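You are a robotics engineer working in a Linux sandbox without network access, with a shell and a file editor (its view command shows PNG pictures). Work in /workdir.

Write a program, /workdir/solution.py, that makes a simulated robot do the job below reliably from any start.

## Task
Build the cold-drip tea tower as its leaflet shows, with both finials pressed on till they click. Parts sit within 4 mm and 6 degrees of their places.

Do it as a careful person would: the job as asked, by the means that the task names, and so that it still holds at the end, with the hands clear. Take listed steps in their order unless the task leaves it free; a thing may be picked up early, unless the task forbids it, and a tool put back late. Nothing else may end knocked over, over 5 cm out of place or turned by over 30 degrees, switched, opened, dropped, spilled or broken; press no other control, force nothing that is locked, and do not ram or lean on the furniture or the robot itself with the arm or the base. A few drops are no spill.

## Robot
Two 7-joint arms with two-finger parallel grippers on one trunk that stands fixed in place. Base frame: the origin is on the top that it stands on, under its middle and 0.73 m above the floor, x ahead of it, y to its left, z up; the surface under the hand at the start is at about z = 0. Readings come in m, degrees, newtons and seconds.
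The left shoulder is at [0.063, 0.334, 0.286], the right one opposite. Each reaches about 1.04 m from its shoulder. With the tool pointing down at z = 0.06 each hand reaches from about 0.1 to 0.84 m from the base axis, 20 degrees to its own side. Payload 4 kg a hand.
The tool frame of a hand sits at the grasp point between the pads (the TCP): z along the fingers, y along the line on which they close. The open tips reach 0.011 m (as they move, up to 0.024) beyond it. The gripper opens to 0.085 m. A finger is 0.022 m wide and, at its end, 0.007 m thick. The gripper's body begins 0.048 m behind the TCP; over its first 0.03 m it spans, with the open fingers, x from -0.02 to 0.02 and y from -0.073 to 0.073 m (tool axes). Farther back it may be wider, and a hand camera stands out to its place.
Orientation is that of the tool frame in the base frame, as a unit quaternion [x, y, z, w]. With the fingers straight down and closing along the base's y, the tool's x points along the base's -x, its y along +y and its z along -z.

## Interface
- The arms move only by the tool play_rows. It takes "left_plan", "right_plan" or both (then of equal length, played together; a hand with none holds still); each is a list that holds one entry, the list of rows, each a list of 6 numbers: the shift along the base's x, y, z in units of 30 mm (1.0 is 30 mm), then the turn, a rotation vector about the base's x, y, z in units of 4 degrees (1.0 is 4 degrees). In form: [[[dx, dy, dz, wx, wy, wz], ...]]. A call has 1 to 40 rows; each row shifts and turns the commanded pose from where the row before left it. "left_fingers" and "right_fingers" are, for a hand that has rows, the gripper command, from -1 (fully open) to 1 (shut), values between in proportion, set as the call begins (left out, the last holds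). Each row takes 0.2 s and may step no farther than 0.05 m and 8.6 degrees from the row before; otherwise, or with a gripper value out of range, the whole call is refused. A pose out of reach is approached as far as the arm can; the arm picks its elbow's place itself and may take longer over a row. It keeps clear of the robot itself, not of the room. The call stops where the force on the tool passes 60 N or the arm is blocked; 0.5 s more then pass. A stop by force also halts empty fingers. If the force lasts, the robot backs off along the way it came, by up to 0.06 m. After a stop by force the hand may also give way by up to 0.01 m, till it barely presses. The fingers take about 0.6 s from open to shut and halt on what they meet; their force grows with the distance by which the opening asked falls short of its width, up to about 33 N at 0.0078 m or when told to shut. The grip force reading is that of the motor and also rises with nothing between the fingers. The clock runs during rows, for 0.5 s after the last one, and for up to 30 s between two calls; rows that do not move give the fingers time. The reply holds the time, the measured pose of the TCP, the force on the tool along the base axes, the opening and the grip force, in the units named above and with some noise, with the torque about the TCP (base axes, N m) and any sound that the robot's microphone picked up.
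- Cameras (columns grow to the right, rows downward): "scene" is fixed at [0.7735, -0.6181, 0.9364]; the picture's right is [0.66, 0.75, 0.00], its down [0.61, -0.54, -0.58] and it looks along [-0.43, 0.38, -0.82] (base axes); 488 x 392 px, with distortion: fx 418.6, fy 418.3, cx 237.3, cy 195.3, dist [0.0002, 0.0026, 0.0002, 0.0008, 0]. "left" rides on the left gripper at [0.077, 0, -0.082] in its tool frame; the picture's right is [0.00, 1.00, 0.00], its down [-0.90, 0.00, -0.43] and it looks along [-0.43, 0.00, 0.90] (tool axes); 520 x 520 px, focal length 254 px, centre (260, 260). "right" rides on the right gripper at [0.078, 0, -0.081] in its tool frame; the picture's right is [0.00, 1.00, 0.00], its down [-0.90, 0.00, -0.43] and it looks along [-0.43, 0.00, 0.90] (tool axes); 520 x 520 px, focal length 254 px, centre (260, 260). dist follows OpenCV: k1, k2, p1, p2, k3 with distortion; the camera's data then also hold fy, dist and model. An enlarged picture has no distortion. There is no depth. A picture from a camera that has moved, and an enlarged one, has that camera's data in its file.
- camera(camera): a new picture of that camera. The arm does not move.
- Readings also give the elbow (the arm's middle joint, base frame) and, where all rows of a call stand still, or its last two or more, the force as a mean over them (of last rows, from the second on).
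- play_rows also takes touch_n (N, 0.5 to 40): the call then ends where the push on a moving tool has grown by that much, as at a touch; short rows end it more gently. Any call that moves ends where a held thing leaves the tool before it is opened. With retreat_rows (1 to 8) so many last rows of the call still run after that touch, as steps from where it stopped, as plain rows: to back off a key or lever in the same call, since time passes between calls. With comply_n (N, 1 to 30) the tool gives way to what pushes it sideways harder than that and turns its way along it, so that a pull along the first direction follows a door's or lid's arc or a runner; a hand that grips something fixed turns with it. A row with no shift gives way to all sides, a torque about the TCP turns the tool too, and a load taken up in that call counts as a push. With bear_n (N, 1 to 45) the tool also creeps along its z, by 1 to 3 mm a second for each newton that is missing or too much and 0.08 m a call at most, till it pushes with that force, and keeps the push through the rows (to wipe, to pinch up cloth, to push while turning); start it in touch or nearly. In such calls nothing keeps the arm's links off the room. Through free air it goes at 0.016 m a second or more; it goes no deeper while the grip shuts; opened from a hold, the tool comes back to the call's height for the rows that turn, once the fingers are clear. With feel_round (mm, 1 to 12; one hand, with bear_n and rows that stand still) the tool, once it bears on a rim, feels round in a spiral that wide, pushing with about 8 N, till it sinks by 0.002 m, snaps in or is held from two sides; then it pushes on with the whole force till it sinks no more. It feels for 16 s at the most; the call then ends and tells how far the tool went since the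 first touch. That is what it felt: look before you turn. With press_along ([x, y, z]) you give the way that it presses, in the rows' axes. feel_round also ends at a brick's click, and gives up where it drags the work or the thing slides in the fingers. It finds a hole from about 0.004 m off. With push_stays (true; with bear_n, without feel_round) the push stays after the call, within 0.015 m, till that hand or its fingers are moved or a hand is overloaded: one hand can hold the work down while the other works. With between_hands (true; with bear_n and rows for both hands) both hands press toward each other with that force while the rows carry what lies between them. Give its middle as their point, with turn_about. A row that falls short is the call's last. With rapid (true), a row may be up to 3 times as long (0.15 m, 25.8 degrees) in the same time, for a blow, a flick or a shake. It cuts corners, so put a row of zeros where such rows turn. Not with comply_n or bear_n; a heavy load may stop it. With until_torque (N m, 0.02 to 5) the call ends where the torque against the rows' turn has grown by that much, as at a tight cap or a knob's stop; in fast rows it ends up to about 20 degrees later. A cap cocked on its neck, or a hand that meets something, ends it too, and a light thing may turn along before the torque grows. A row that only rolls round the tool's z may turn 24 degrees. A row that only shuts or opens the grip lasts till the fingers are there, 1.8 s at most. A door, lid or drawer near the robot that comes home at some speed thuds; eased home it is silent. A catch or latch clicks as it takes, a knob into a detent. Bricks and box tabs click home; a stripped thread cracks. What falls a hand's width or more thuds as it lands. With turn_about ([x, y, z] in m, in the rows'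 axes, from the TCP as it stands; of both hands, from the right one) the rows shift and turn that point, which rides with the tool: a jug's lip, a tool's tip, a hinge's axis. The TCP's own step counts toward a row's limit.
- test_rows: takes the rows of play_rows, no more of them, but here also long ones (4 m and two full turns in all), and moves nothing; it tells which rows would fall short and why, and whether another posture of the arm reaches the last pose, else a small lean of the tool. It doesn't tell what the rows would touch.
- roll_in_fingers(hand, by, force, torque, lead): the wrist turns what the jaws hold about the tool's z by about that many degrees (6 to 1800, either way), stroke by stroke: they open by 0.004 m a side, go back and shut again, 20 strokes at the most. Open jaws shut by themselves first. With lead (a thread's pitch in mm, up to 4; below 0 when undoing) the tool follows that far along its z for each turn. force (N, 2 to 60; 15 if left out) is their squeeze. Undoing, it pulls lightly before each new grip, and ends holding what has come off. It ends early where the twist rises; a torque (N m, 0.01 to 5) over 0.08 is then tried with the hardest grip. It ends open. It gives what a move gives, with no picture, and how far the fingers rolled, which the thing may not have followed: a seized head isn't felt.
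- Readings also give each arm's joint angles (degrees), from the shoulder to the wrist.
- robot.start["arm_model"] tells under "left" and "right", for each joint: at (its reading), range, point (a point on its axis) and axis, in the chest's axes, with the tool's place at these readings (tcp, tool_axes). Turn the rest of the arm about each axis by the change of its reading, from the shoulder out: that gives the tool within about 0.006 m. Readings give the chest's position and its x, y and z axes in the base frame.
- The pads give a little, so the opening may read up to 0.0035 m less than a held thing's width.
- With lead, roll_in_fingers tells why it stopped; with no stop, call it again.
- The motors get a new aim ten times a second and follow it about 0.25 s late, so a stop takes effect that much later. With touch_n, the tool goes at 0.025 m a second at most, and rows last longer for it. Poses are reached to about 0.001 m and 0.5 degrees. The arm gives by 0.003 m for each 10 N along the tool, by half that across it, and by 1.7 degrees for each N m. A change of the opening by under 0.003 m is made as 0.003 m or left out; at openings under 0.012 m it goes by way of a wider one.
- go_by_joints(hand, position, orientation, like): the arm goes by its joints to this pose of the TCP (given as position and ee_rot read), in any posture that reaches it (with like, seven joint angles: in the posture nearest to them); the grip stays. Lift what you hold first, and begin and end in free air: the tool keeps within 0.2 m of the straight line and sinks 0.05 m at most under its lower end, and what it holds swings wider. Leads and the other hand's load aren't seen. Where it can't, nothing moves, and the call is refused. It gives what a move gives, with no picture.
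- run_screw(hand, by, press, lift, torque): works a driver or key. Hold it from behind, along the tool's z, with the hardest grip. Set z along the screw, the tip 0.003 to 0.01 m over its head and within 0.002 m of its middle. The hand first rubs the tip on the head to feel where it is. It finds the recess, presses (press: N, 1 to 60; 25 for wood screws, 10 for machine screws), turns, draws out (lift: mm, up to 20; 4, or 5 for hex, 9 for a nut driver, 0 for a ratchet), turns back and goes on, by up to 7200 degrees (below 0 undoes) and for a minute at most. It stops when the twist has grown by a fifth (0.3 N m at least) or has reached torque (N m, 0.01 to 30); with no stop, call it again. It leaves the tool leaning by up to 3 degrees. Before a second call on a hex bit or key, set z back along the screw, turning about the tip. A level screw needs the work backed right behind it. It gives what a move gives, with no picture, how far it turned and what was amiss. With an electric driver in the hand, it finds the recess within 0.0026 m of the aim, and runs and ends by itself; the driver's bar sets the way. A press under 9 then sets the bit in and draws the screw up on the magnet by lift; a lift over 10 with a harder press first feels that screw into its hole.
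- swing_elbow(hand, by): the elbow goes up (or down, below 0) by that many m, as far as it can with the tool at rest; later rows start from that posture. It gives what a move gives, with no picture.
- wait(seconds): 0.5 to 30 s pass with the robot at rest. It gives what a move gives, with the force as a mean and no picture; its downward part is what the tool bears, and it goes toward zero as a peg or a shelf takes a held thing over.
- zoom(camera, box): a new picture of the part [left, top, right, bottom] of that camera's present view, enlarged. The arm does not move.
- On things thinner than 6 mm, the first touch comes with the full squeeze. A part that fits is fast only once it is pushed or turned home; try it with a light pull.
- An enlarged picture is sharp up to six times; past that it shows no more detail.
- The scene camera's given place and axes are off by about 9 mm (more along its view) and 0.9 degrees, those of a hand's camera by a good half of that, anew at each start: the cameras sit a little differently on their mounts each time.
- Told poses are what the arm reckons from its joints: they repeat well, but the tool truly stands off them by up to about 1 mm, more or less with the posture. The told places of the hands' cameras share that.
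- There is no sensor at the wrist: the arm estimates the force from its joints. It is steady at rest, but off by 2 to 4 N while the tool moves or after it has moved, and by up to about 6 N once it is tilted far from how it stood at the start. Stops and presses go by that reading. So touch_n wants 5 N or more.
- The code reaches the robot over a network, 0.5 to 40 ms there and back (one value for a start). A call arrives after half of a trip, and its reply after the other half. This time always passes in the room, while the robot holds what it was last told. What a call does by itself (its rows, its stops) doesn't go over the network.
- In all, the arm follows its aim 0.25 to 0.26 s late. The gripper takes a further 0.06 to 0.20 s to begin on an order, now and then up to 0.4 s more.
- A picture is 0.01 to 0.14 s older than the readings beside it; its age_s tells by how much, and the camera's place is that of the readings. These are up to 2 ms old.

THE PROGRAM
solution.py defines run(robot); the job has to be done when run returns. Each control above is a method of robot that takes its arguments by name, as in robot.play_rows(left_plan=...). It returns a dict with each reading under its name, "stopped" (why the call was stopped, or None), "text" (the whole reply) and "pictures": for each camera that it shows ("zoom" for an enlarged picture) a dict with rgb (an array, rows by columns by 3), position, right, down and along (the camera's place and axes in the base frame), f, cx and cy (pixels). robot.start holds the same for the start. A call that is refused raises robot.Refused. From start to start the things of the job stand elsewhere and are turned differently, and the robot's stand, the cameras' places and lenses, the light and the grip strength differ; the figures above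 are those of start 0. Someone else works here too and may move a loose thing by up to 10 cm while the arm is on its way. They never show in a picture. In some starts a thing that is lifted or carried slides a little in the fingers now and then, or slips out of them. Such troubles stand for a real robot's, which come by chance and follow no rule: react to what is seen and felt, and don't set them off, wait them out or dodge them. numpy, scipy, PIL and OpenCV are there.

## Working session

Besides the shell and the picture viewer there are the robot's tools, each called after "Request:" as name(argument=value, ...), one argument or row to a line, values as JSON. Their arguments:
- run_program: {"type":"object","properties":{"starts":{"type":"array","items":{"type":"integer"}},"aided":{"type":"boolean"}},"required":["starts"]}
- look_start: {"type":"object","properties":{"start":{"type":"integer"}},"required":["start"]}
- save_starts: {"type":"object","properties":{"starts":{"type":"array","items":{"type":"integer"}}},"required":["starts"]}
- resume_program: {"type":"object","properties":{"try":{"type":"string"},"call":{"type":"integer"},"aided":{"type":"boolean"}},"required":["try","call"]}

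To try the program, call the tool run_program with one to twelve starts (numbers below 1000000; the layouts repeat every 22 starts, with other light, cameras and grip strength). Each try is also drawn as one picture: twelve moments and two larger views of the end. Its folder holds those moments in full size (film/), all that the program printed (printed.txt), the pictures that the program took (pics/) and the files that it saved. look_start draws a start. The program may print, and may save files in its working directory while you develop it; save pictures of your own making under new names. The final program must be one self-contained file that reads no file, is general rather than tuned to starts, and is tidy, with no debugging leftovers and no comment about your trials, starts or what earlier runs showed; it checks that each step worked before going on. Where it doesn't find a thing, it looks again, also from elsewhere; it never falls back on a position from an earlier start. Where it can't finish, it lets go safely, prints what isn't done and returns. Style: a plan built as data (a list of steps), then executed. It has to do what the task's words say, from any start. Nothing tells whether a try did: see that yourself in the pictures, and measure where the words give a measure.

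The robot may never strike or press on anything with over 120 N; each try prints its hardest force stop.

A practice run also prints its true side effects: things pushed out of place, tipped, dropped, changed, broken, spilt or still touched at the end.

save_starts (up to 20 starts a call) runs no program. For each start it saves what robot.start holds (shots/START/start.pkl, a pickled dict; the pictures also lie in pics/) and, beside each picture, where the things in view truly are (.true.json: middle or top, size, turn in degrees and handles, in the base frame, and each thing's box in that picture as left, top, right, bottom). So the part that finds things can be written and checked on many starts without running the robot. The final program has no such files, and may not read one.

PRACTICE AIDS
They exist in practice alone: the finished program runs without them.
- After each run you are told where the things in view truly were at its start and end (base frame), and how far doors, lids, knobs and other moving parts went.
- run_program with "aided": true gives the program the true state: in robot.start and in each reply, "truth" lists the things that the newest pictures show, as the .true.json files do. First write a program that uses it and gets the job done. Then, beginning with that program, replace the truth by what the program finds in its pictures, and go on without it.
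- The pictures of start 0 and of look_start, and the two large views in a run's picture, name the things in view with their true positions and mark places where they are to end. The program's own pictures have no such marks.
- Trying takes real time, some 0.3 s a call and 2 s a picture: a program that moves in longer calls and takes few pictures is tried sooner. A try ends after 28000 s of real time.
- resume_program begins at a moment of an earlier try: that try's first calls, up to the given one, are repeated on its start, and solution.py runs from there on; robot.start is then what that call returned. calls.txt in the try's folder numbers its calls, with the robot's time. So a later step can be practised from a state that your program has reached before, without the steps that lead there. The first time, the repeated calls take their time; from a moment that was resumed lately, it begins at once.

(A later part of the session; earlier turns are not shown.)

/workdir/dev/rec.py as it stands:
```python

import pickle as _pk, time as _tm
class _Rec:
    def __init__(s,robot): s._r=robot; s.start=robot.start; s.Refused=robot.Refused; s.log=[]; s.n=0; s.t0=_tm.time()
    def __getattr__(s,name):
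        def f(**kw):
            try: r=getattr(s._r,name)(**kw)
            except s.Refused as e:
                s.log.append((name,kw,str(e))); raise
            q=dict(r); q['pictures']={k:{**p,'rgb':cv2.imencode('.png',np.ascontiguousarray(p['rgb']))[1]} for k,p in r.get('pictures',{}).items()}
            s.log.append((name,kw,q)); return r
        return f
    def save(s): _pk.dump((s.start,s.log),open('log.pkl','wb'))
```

```bash
cd /workdir/dev; ls; wc -l src/*; cat mk.sh; cat src/10_head.py src/20_parts.py src/30_arm.py
```

```text
R.pkl
a.png
b.png
ba.py
cal.py
cal0.pkl
cal2.py
cal3.py
cal4.py
cal5.py
cal6.py
cal_cache.py
dims.py
ed.py
elev.py
fits.py
held.py
hough.py
kin0.py
layouts.py
lg.py
lib0.py
lib1.py
m2.py
mk.sh
mont.py
mont0.png
mont1.png
mounts.pkl
ortho.py
ortho2.py
ov.py
plan.py
rec.py
src
survey_tail.py
t1.py
t10.py
t11.py
t12.py
t13.py
t14.py
t15.py
t16.py
t17.py
t18.py
t2.py
t3.py
t4.py
t5.py
t6.py
t7.py
t8.py
t9.py
tail.py
tile.py
tr.py
truth.txt
  140 src/10_head.py
  154 src/20_parts.py
  235 src/30_arm.py
  291 src/40_bench.py
  298 src/50_view.py
  141 src/55_find.py
   73 src/60_rig.py
  452 src/70_job.py
 1784 total
#!/bin/bash
cd /workdir; cat dev/src/[1-7]*.py > solution.py; [ "$1" = final ] || cat dev/rec.py dev/tail.py >> solution.py; python -c "import ast;ast.parse(open('solution.py').read())"; wc -l solution.py
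"""Build the cold-drip tea tower with two arms and their hand cameras.

The job is the list PLAN, which follows the leaflet. Every part is found in the
hand cameras' pictures, picked by whichever hand suits it, measured in the
fingers, lowered onto its seat by feel and then checked by eye.

Lengths are in millimetres and angles in degrees. A frame is a 4 x 4 matrix in the
base frame. A hand pose is [x, y, z, heading, tilt]: the fingers close along a level
line, the hand's camera lies towards the heading, and a positive tilt leans the
wrist that way.
"""
import contextlib
import itertools
from dataclasses import dataclass, field

import cv2
import numpy as np
from scipy.ndimage import gaussian_filter1d, maximum_filter1d
from scipy.spatial.transform import Rotation
from scipy.stats import qmc


class Setback(Exception):
    """A move or a check did not go as it should."""


class NoPath(Setback):
    """A pose cannot be reached without coming too near to something."""


class Missing(Setback):
    """A thing is not where it was last seen."""

    def __init__(self, thing):
        super().__init__(f"the {thing.kind.name} is not where it was")
        self.thing = thing


# ---------------------------------------------------------------- geometry

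UP = np.array([0.0, 0.0, 1.0])


def wrap(angle):
    return (angle + 180) % 360 - 180


def level(heading):
    """The level unit vectors with these headings."""
    a = np.radians(heading)
    return np.stack([np.cos(a), np.sin(a), np.zeros_like(a)], -1)


def heading_of(vector):
    return np.degrees(np.arctan2(vector[..., 1], vector[..., 0]))


def unit(vector):
    return vector / np.maximum(np.linalg.norm(vector, axis=-1, keepdims=True), 1e-9)


def frame_at(origin, heading=0.0, lean=0.0):
    """A frame whose x axis has this heading and whose z axis leans towards it."""
    frame = np.eye(4)
    frame[:3, :3] = Rotation.from_euler("ZY", [heading, lean], degrees=True).as_matrix()
    frame[:3, 3] = origin
    return frame


def placed(frame, points):
    return np.asarray(points, float) @ frame[:3, :3].T + frame[:3, 3]


def within(frame, points):
    return (points - frame[:3, 3]) @ frame[:3, :3]


def nudged(frame, change):
    """The frame after a shift along its own axes and a turn about them."""
    step = np.eye(4)
    step[:3, :3] = Rotation.from_rotvec(change[3:], degrees=True).as_matrix()
    step[:3, 3] = change[:3]
    return frame @ step


def blended(a, b, share):
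    """The frame that lies this share of the way from a to b."""
    step = np.linalg.inv(a) @ b
    return nudged(a, share * np.append(step[:3, 3], Rotation.from_matrix(step[:3, :3]).as_rotvec(degrees=True)))


def angle_between(a, b):
    return np.degrees(np.arccos(np.clip(np.dot(a, b), -1, 1)))


def circle(radius, z, x=0.0, count=24):
    return level(np.arange(count) * 360 / count) * radius + [x, 0, z]


@dataclass
class Block:
    """A box, or a cylinder along z, about the origin of its frame."""
    frame: np.ndarray
    half: tuple
    round: bool = False

    def distance(self, points):
        """How far each point is from the block; negative inside."""
        local = within(self.frame, points)
        x, y, z = np.moveaxis(np.abs(local) - self.half, -1, 0)
        if self.round:
            side = np.hypot(local[..., 0], local[..., 1]) - self.half[0]
        else:
            side = np.hypot(np.maximum(x, 0), np.maximum(y, 0)) + np.minimum(np.maximum(x, y), 0)
        return np.hypot(np.maximum(side, 0), np.maximum(z, 0)) + np.minimum(np.maximum(side, z), 0)

    def hides(self, eye, points, margin=0.0):
        """Whether the block, grown by a margin, stands between the eye and each point."""
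        start, half = within(self.frame, eye), np.add(self.half, margin)
        ray = within(self.frame, points) - start + 1e-9
        enter, leave = (-np.sign(ray) * half - start) / ray, (np.sign(ray) * half - start) / ray
        enter, leave = enter.max(-1), leave.min(-1)
        if self.round:
            flat = (ray[..., :2] ** 2).sum(-1)
            nearest = -ray[..., :2] @ start[:2] / flat
            chord = np.sqrt(np.maximum(nearest ** 2 + (half[0] ** 2 - start[:2] @ start[:2]) / flat, 0))
            enter, leave = np.maximum(enter, nearest - chord), np.minimum(leave, nearest + chord)
        return np.maximum(enter, 0) < np.minimum(leave, 1)


def box(frame, middle, half):
    return Block(frame @ frame_at(middle), half)


def rod(a, b, radius):
    """The block of a round rod from a to b."""
    a, b = np.array(a, float), np.array(b, float)
    frame = frame_at((a + b) / 2, heading_of(b - a), angle_between(unit(b - a), UP))
    return Block(frame, (radius, radius, np.linalg.norm(b - a) / 2), True)


# ---------------------------------------------------------------- the parts and the plan

@dataclass(frozen=True)
class Kind:
    """The shape of a part about its foot, and how it is gripped and seated."""
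    name: str
    tint: str                 # the look of its material
    profile: tuple = ()       # outline of a round part from the foot up: (radius, z)
    slab: tuple = ()          # half length, half width and height of a flat part
    rings: tuple = ()         # the circles that show on it: (radius, z) or (radius, z, x)
    pegs: tuple = ()          # upright pegs: (radius, z of the top, x)
    width: float = 0          # between the fingers
    grip_low: float = 0       # the lowest z that the fingers may reach
    grip_lying: float = 0     # the z at which it is gripped when it lies on its side
    plunge: float = 0         # how far it sinks after it has met its seat
    stances: tuple = ((0, 0),)    # how it may rest, the usual way first: (lean, z of the foot)

    @property
    def height(self):
        return max([tier[1] for tier in self.profile + self.pegs + self.rings] + list(self.slab[2:]))

    @property
    def radius(self):
        return np.hypot(*self.slab[:2]) if self.slab else max(r for r, _ in self.profile)


PEG_X = 60
BASE = Kind("base", "slate", slab=(99.9, 59.9, 21), pegs=((4.2, 39, -PEG_X), (4.2, 39, PEG_X)),
            rings=((32.3, 22, 0), (3.5, 40, -PEG_X), (3.5, 40, PEG_X)))
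FLASK = Kind("flask", "glass", ((29, 0), (29, 50), (20.5, 67), (23.1, 80)),
             rings=((29, 0), (27, 3), (23.1, 80), (21, 80)),
             width=58, grip_low=32, grip_lying=35, plunge=6, stances=((0, 0), (90, 29)))
WALNUT = Kind("walnut column", "walnut", ((10, 0), (10, 95), (4.5, 95), (4.5, 120), (3.4, 121)),
              rings=((10, 0), (10, 95), (3.4, 121)),
              width=20, grip_low=66, grip_lying=78, plunge=18, stances=((0, 6), (90, 10)))
SHELF = Kind("shelf", "walnut", slab=(78, 28, 10), rings=((20.4, 10), (6.5, 10, -PEG_X), (6.5, 10, PEG_X)),
             width=56, grip_low=-4, plunge=26, stances=((0, 16), (0, 0)))
BREW = Kind("brew glass", "glass", ((18, 0), (18, 14), (25, 14), (25, 64)),
            rings=((18, 14), (25, 14), (25, 64), (22, 64), (22, 18), (6, 18), (2, 18)),
            width=50, grip_low=32, grip_lying=45, plunge=14, stances=((0, 0), (90, 25)))
BASKET = Kind("leaf basket", "leaves", ((21, 0), (21, 38), (26, 38), (26, 47)),
              rings=((21, 0), (26, 38), (26, 47), (18.3, 47)), width=52, grip_low=37, plunge=38)
BRASS = Kind("brass column", "brass", ((8, 0), (8, 85), (4.5, 85), (4.5, 105), (3.4, 106)),
             rings=((8, 0), (8, 85), (3.4, 106)),
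             width=16, grip_low=56, grip_lying=68, plunge=16, stances=((0, 6), (90, 8)))
FINIAL = Kind("finial", "brass", ((9.5, 0), (9.5, 14), (11, 19), (9, 24.5), (3.8, 28), (0, 28)),
              rings=((9.5, 0), (9.5, 14)),
              width=22, grip_low=4, grip_lying=19, plunge=11, stances=((85.5, 9.5), (0, 0)))
WATER = Kind("water glass", "glass", ((18, 0), (18, 14), (29, 14), (29, 88)),
             rings=((18, 14), (29, 14), (29, 88), (26, 88), (9.5, 32), (7.5, 32)),
             width=58, grip_low=55, grip_lying=60, plunge=14, stances=((0, 0), (90, 29)))
LID = Kind("lid", "walnut", ((25, 0), (25, 6), (29, 6), (29, 18)), rings=((29, 6), (29, 18), (5.5, 18)),
           width=58, grip_low=7, plunge=6)
NEEDLE = Kind("drip needle", "slate", ((2.5, 0), (2.5, 86), (9, 86), (9, 102)), rings=((9, 86), (9, 102)),
              width=18, grip_low=87, grip_lying=94, plunge=82, stances=((0, 20), (86, 2.5)))
RACK = Kind("column rack", "beech", slab=(102.5, 60, 22))
REST = Kind("shelf rest", "beech", slab=(55, 45, 6))
LEAFLET = Kind("leaflet", "paper", slab=(153, 210, 1), stances=((-60, 133),))


@dataclass(frozen=True)
class Step:
    """Seat a part on another one, at x along the base and with its foot at z, or press it home there."""
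    panel: int                # the leaflet's panel
    action: str
    kind: Kind
    on: Kind
    x: float
    z: float

    def __str__(self):
        side = "" if self.x == 0 else " (first)" if self.x < 0 else " (second)"
        return f"panel {self.panel}: {self.action} the {self.kind.name}{side}"


PLAN = [
    Step(2, "seat", FLASK, BASE, 0, 16),
    Step(2, "seat", WALNUT, BASE, -PEG_X, 22),
    Step(2, "seat", WALNUT, BASE, PEG_X, 22),
    Step(3, "seat", SHELF, WALNUT, 0, 117),
    Step(4, "seat", BREW, SHELF, 0, 113),
    Step(4, "seat", BASKET, BREW, 0, 139),
    Step(5, "seat", BRASS, WALNUT, -PEG_X, 127),
    Step(5, "seat", BRASS, WALNUT, PEG_X, 127),
    Step(6, "seat", SHELF, BRASS, 0, 212),
    Step(6, "seat", FINIAL, BRASS, -PEG_X, 224),
    Step(6, "press", FINIAL, BRASS, -PEG_X, 222),
    Step(6, "seat", FINIAL, BRASS, PEG_X, 224),
    Step(6, "press", FINIAL, BRASS, PEG_X, 222),
    Step(7, "seat", WATER, SHELF, 0, 208),
    Step(8, "seat", LID, WATER, 0, 290),
    Step(8, "seat", NEEDLE, LID, 0, 226),
]


@dataclass(eq=False)
class Thing:
    kind: Kind
    frame: np.ndarray

    @property
    def foot(self):
        return self.frame[:3, 3]

    @property
    def axis(self):
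        return self.frame[:3, 2]

    @property
    def middle(self):
        return self.foot + self.axis * self.kind.height / 2

    @property
    def upright(self):
        return self.axis[2] > 0.9

    @property
    def heading(self):
        return heading_of(self.frame[:3, 1]) - 90

    @property
    def points(self):
        return placed(self.frame, surface_points(self.kind))

    def copy(self):
        return Thing(self.kind, self.frame.copy())

    def blocks(self, fit=max):
        """Blocks that hold the thing, or with fit=min, blocks that lie inside it."""
        kind, blocks = self.kind, []
        if kind.slab:
            length, width, height = kind.slab
            blocks.append(Block(self.frame @ frame_at([0, 0, height / 2]), (length, width, height / 2)))
        tiers = [(fit(r0, r1), z0, z1, 0) for (r0, z0), (r1, z1) in itertools.pairwise(kind.profile) if z1 > z0]
        for radius, low, high, x in tiers + [(r, 0, top, x) for r, top, x in kind.pegs]:
            middle = self.frame @ frame_at([x, 0, (low + high) / 2])
            blocks.append(Block(middle, (radius, radius, (high - low) / 2), True))
        return blocks


def surface_points(kind):
    """Points spread over the outside of a part, in its own frame."""
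    if kind.slab:
        length, width, height = kind.slab
        return np.array(list(itertools.product(np.linspace(-length, length, 9), (-width, 0, width), (0, height))))
    return np.vstack([circle(r0 + (r1 - r0) * t, z0 + (z1 - z0) * t, count=8)
                      for (r0, z0), (r1, z1) in itertools.pairwise(kind.profile)
                      for t in np.linspace(0, 1, 2 + int((z1 - z0) // 25))])


def solid_blocks(things):
    """Blocks for as much of these things as one cannot see through."""
    return [block for thing in things if thing.kind.tint != "glass" for block in thing.blocks()]

# ---------------------------------------------------------------- arms: reach and clearance

FULL_OPENING = 85
MAST = [rod([0, 0, 0], [0, 0, 60], 52), box(np.eye(4), [0, 0, 75], (48, 32, 25)),
        box(np.eye(4), [-25, 0, 108], (100, 30, 22)), rod([0, 0, 100], [-230, 0, 1000], 26)]
# The edges of an open finger's pad that the hand's camera sees, in the tool frame.
PAD_LINES = (((11, 49.05, -25), (11, 49.05, 5)), ((11, 43.9, -25), (11, 43.9, 5)), ((-11, 42.5, -24), (-11, 42.5, 4)),
             ((11, 44.5, -26.4), (11, 49, -26.4)), ((-6, 42.5, 11), (6, 42.5, 11)), ((9.5, 44, 9.7), (9.5, 48.5, 9.7)))
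JOINT_LIMITS = np.array([[-165, 165], [-35, 100], [12, 141], [-150, 150], [12, 114], [-160, 160]])


def finger_tip(opening):
    """How far the finger tips reach beyond the grasp point."""
    return np.sqrt(57.15 ** 2 - (36.8 - (FULL_OPENING - opening) / 2) ** 2) - 32.7


def hand_spheres(opening):
    """The hand as spheres (x, y, z, radius) in the tool frame."""
    tip, pad = finger_tip(opening), opening / 2
    finger = [(x, pad + 3, tip - 3, 3) for x in (-8, 0, 8)]
    finger += [(x, pad + 7, tip - back, 7) for x in (-5, 5) for back in (14, 24, 34)]
    finger += [(x, y, z, 13) for x in (-7, 7) for y, z in
               ((pad + 9, tip - 49), (pad + 20, tip - 56), (pad / 2 + 38, -68), (56, -86), (26, -63), (8, -61))]
    finger += [(62, 27, -152, 27)]
    body = [(0, 0, z, 44) for z in range(-122, -320, -38)]
    body += [(0, 0, -92, 26), (-38, 0, -96, 20), (-38, 0, -116, 20), (85, 0, -100, 25), (55, 0, -118, 12)]
    return np.array(body + finger + [(x, -y, z, r) for x, y, z, r in finger], float)


def finger_blocks(tool, opening):
    """The fingers and the palm, as they stand in the way of the hand's camera."""
    tip, pad = finger_tip(opening), opening / 2
    blocks = [box(tool, [0, 0, -100], (38, 50, 37))]
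    for side in (-1, 1):
        root, knuckle = np.array([0, side * 12.7, -84]), np.array([0, side * (pad + 7), tip - 51])
        link = rod(root, knuckle, 6.5)
        blocks += [box(tool, [0, side * (pad + 3.7), tip - 19], (11, 3.7, 19)),
                   box(tool, [0, side * (pad + 10), tip - 34], (13.5, 7, 25)),
                   box(tool, [0, side * (pad + 30), tip - 72], (15, 23, 30)),
                   Block(tool @ link.frame, (6.5, 20, link.half[2] + 6))]
    return blocks


def tool_axes(poses):
    """The tool's axes, as columns, at these hand poses."""
    ahead, tilt = level(poses[..., 3]), np.radians(poses[..., 4:5])
    x = ahead * np.cos(tilt) - UP * np.sin(tilt)
    z = -ahead * np.sin(tilt) - UP * np.cos(tilt)
    return np.stack([x, np.cross(z, x), z], -1)


def tool_frame(pose):
    frame = np.eye(4)
    frame[:3, :3], frame[:3, 3] = tool_axes(pose), pose[:3]
    return frame


def pose_of(frame):
    heading, along = heading_of(frame[:3, 1]) + 90, frame[:3, 2]
    return np.array([*frame[:3, 3], heading, np.degrees(np.arctan2(-along @ level(heading), -along[2]))])


def pose_with(point_in_tool, point, heading, tilt):
    """The hand pose that brings a point of the tool frame to a point of the room."""
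    pose = np.array([0, 0, 0, heading, tilt], float)
    pose[:3] = point - tool_axes(pose) @ point_in_tool
    return pose


def shifted(poses, shift):
    return poses + np.append(shift, [0, 0])


def raised(poses, height):
    return shifted(poses, UP * height)


class Arm:
    """One arm: its geometry, where it stands and what it holds."""

    def __init__(self, name, start):
        self.name = name
        model = start["arm_model"][name]
        points = 1000 * (np.array(model["point"] + [model["tcp"]]) + start["chest position"])
        self.start_points, self.start_axes, self.start_joints = points, np.array(model["axis"]), model["at"]
        self.start_turn = np.transpose(model["tool_axes"])
        self.shoulder = np.array([points[0, 0], points[0, 1], points[1, 2]])
        self.upper, self.fore, self.hand = np.linalg.norm(points[[3, 5, 7]] - points[[1, 3, 5]], axis=1)
        self.sense = -np.sign(model["axis"][0][2])    # the right arm is the left one's mirror image
        self.mount = np.eye(4)                        # how the camera truly sits, against what is told
        self.datum = np.eye(4)                        # brings the camera's told place into line with the tool's
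        self.held = None
        self.grip = None                              # the held part's frame in the tool frame
        self.source = None                            # the tool's frame when it gripped that part
        self.barred = []                              # poses to which no path was found
        self.read(start)
        self.aim = self.frame                         # where the tool was last told to go
        self.camera = np.linalg.inv(self.frame) @ View(start["pictures"][name], self).told
        self.focal = start["pictures"][name]["f"]

    def read(self, reply):
        self.frame = np.eye(4)
        self.frame[:3, :3] = Rotation.from_quat(reply[self.name + "_ee_rot"]).as_matrix()
        self.frame[:3, 3] = 1000 * np.array(reply[self.name + "_position"])
        self.opening = 1000 * reply[self.name + "_opening"]
        self.force = np.array(reply[self.name + "_wrist_force"])
        self.joints = np.array(reply[self.name + "_joint angles"], float)
        if self.held:
            self.held.frame = self.frame @ self.grip

    def take(self, thing):
        """Let a part ride with the tool, midway between the pads; they also square up all but a finial."""
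        grip = np.linalg.inv(self.frame) @ thing.frame
        if thing.kind is not FINIAL:
            y, z = np.array([0, np.copysign(1, grip[1, 1]), 0]), unit(grip[:3, 2] * [1, 0, 1])
            grip[:3, :3] = np.column_stack([np.cross(y, z), y, z])
        grip[1, 3] = -grip[1, 2] * thing.kind.grip_lying
        self.held, self.grip, self.source = thing, grip, self.frame
        thing.frame = self.frame @ grip

    @property
    def pose(self):
        return pose_of(self.frame)

    def posture(self, poses):
        """Joint angles (the third is left out: it is zero), elbow and wrist, elbow up."""
        axes = tool_axes(poses)
        wrist = poses[..., :3] - self.hand * axes[..., 2]
        reach = wrist - self.shoulder
        bearing, out = heading_of(reach), np.hypot(reach[..., 0], reach[..., 1])
        cosine = (out ** 2 + reach[..., 2] ** 2 - self.upper ** 2 - self.fore ** 2) / (2 * self.upper * self.fore)
        bend = np.arccos(np.clip(cosine, -1, 1))
        lift = np.arctan2(out, reach[..., 2]) - np.arctan2(self.fore * np.sin(bend),
                                                           self.upper + self.fore * np.cos(bend))
        ahead = level(bearing)
        elbow = self.shoulder + self.upper * (ahead * np.sin(lift)[..., None] + UP * np.cos(lift)[..., None])
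        along, side = unit(wrist - elbow), np.cross(UP, ahead)
        turn = np.stack([np.cross(side, along), side, along], -2) @ axes
        angles = np.degrees([lift, bend, np.arctan2(turn[..., 1, 2], turn[..., 0, 2]),
                             np.arccos(np.clip(turn[..., 2, 2], -1, 1)),
                             np.arctan2(-turn[..., 2, 1], turn[..., 2, 0])])
        return np.stack([-bearing, *angles], -1), elbow, wrist

    def joint_angles(self, pose):
        angles = self.posture(pose)[0]
        return np.insert(angles * [self.sense, 1, 1, self.sense, 1, self.sense], 2, 0)

    def joint_room(self, poses):
        """How far the tightest joint stays from its limit."""
        angles = self.posture(poses)[0]
        return np.minimum(angles - JOINT_LIMITS[:, 0], JOINT_LIMITS[:, 1] - angles).min(-1)

    def chain(self, joints):
        """At these joint angles: a point on each joint's axis and the grasp point, the axes, and the tool's axes."""
        points, axes, turn = self.start_points.copy(), self.start_axes.copy(), self.start_turn
        for i, angle in enumerate(np.radians(joints - self.start_joints)):
            swing = cv2.Rodrigues(axes[i] * angle)[0]
            points[i + 1:] = points[i] + (points[i + 1:] - points[i]) @ swing.T
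            axes[i + 1:], turn = axes[i + 1:] @ swing.T, swing @ turn
        return points, axes, turn

    def follow(self, poses):
        """The elbow's places along these poses, which the arm takes with the least joint motion; None at a limit."""
        joints, elbows = self.joints.copy(), []
        for pose in poses:
            points, axes, turn = self.chain(joints)
            jacobian = np.vstack([np.cross(axes, points[7] - points[:7]).T / 1000, axes.T])
            wanted = np.append((pose[:3] - points[7]) / 1000, cv2.Rodrigues(tool_axes(pose) @ turn.T)[0])
            joints += np.degrees(jacobian.T @ np.linalg.solve(jacobian @ jacobian.T + 1e-5 * np.eye(6), wanted))
            if (np.abs(joints[::2]) > np.maximum(np.abs(self.joints[::2]), 170)).any():
                return None
            elbows.append(points[3])
        return np.array(elbows)

    def unfolding(self):
        """The hand's poses and the elbow's places while the joints go to the elbow-up posture of the present pose."""
        chains = [self.chain(joints) for joints in np.linspace(self.joints, self.joint_angles(self.pose), 9)]
        return (np.array([pose_of(np.column_stack([turn, points[7]])) for points, _, turn in chains]),
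                np.array([points[3] for points, _, _ in chains]))

    def clearance(self, poses, opening, blocks, elbow=None, loaded=False):
        """The least gap between the blocks and the arm, loaded with what it holds or bare, per pose."""
        spheres = hand_spheres(opening)
        if loaded and self.held:
            load = placed(self.grip, surface_points(self.held.kind))
            spheres = np.vstack([spheres, np.column_stack([load, np.zeros(len(load))])])
        _, elbow_up, wrist = self.posture(poses)
        elbow = elbow_up if elbow is None else elbow
        links = [wrist + (elbow - wrist) * t for t in np.linspace(0, 1, 6)]
        links += [elbow + (self.shoulder - elbow) * t for t in (0.15, 0.3, 0.45)]
        points = np.concatenate([poses[:, None, :3] + spheres[:, :3] @ tool_axes(poses).transpose(0, 2, 1),
                                 np.stack(links, 1)], 1)
        radii = np.append(spheres[:, 3], np.full(len(links), 52))
        gap = np.full(len(poses), 60.0)
        for block in blocks:
            near = block.distance(poses[:, :3]) < 900 if max(block.half) > 110 else \
                block.distance(points[:, ::4]).min(1) < 130
            if near.any():
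                gap[near] = np.minimum(gap[near], (block.distance(points[near]) - radii).min(1))
        return gap

    def pedestal(self):
        x, y, z = self.shoulder
        return [rod([x, y, 0], [x, y, z + 50], 58), rod([x, y, z - 110], [x, y, z + 65], 85)]

    def blocks(self, pose):
        """This arm at a pose, as an obstacle for the other one."""
        _, elbow, wrist = self.posture(pose)
        frame = tool_frame(pose)
        return [rod(self.shoulder, elbow + 60 * unit(elbow - self.shoulder), 90),
                rod(elbow, wrist + 50 * unit(wrist - elbow), 90),
                rod(placed(frame, [25, 0, 50]), placed(frame, [25, 0, -350]), 115)]

    def polar(self, pose):
        """A pose as distance and bearing from the shoulder, z, heading against the bearing, and tilt."""
        out = pose[:2] - self.shoulder[:2]
        return np.array([np.hypot(*out), heading_of(out), pose[2], wrap(pose[3] - heading_of(out)), pose[4]])

    def from_polar(self, polar):
        polar = np.asarray(polar, float)
        place = self.shoulder[:2] + polar[..., :1] * level(polar[..., 1])[..., :2]
        return np.concatenate([place, polar[..., 2:3], polar[..., 1:2] + polar[..., 3:4], polar[..., 4:]], -1)

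    def sweep(self, corners, stride=36, turn=7.5):
        """Poses, a row apart, along arcs about the shoulder through these polar corners."""
        poses = [self.from_polar(corners[:1])]
        for a, b in itertools.pairwise(corners):
            d = b - a
            length = np.linalg.norm([d[0], np.radians(d[1]) * max(a[0], b[0]), d[2]])
            rows = int(np.ceil(max(length / stride, np.hypot(d[1] + d[3], d[4]) / turn, abs(d[1]) / turn)))
            if length > 0.01 or rows > 0:
                poses.append(self.from_polar(a + d * np.arange(1, rows + 1)[:, None] / max(rows, 1)))
        return np.vstack(poses)
```

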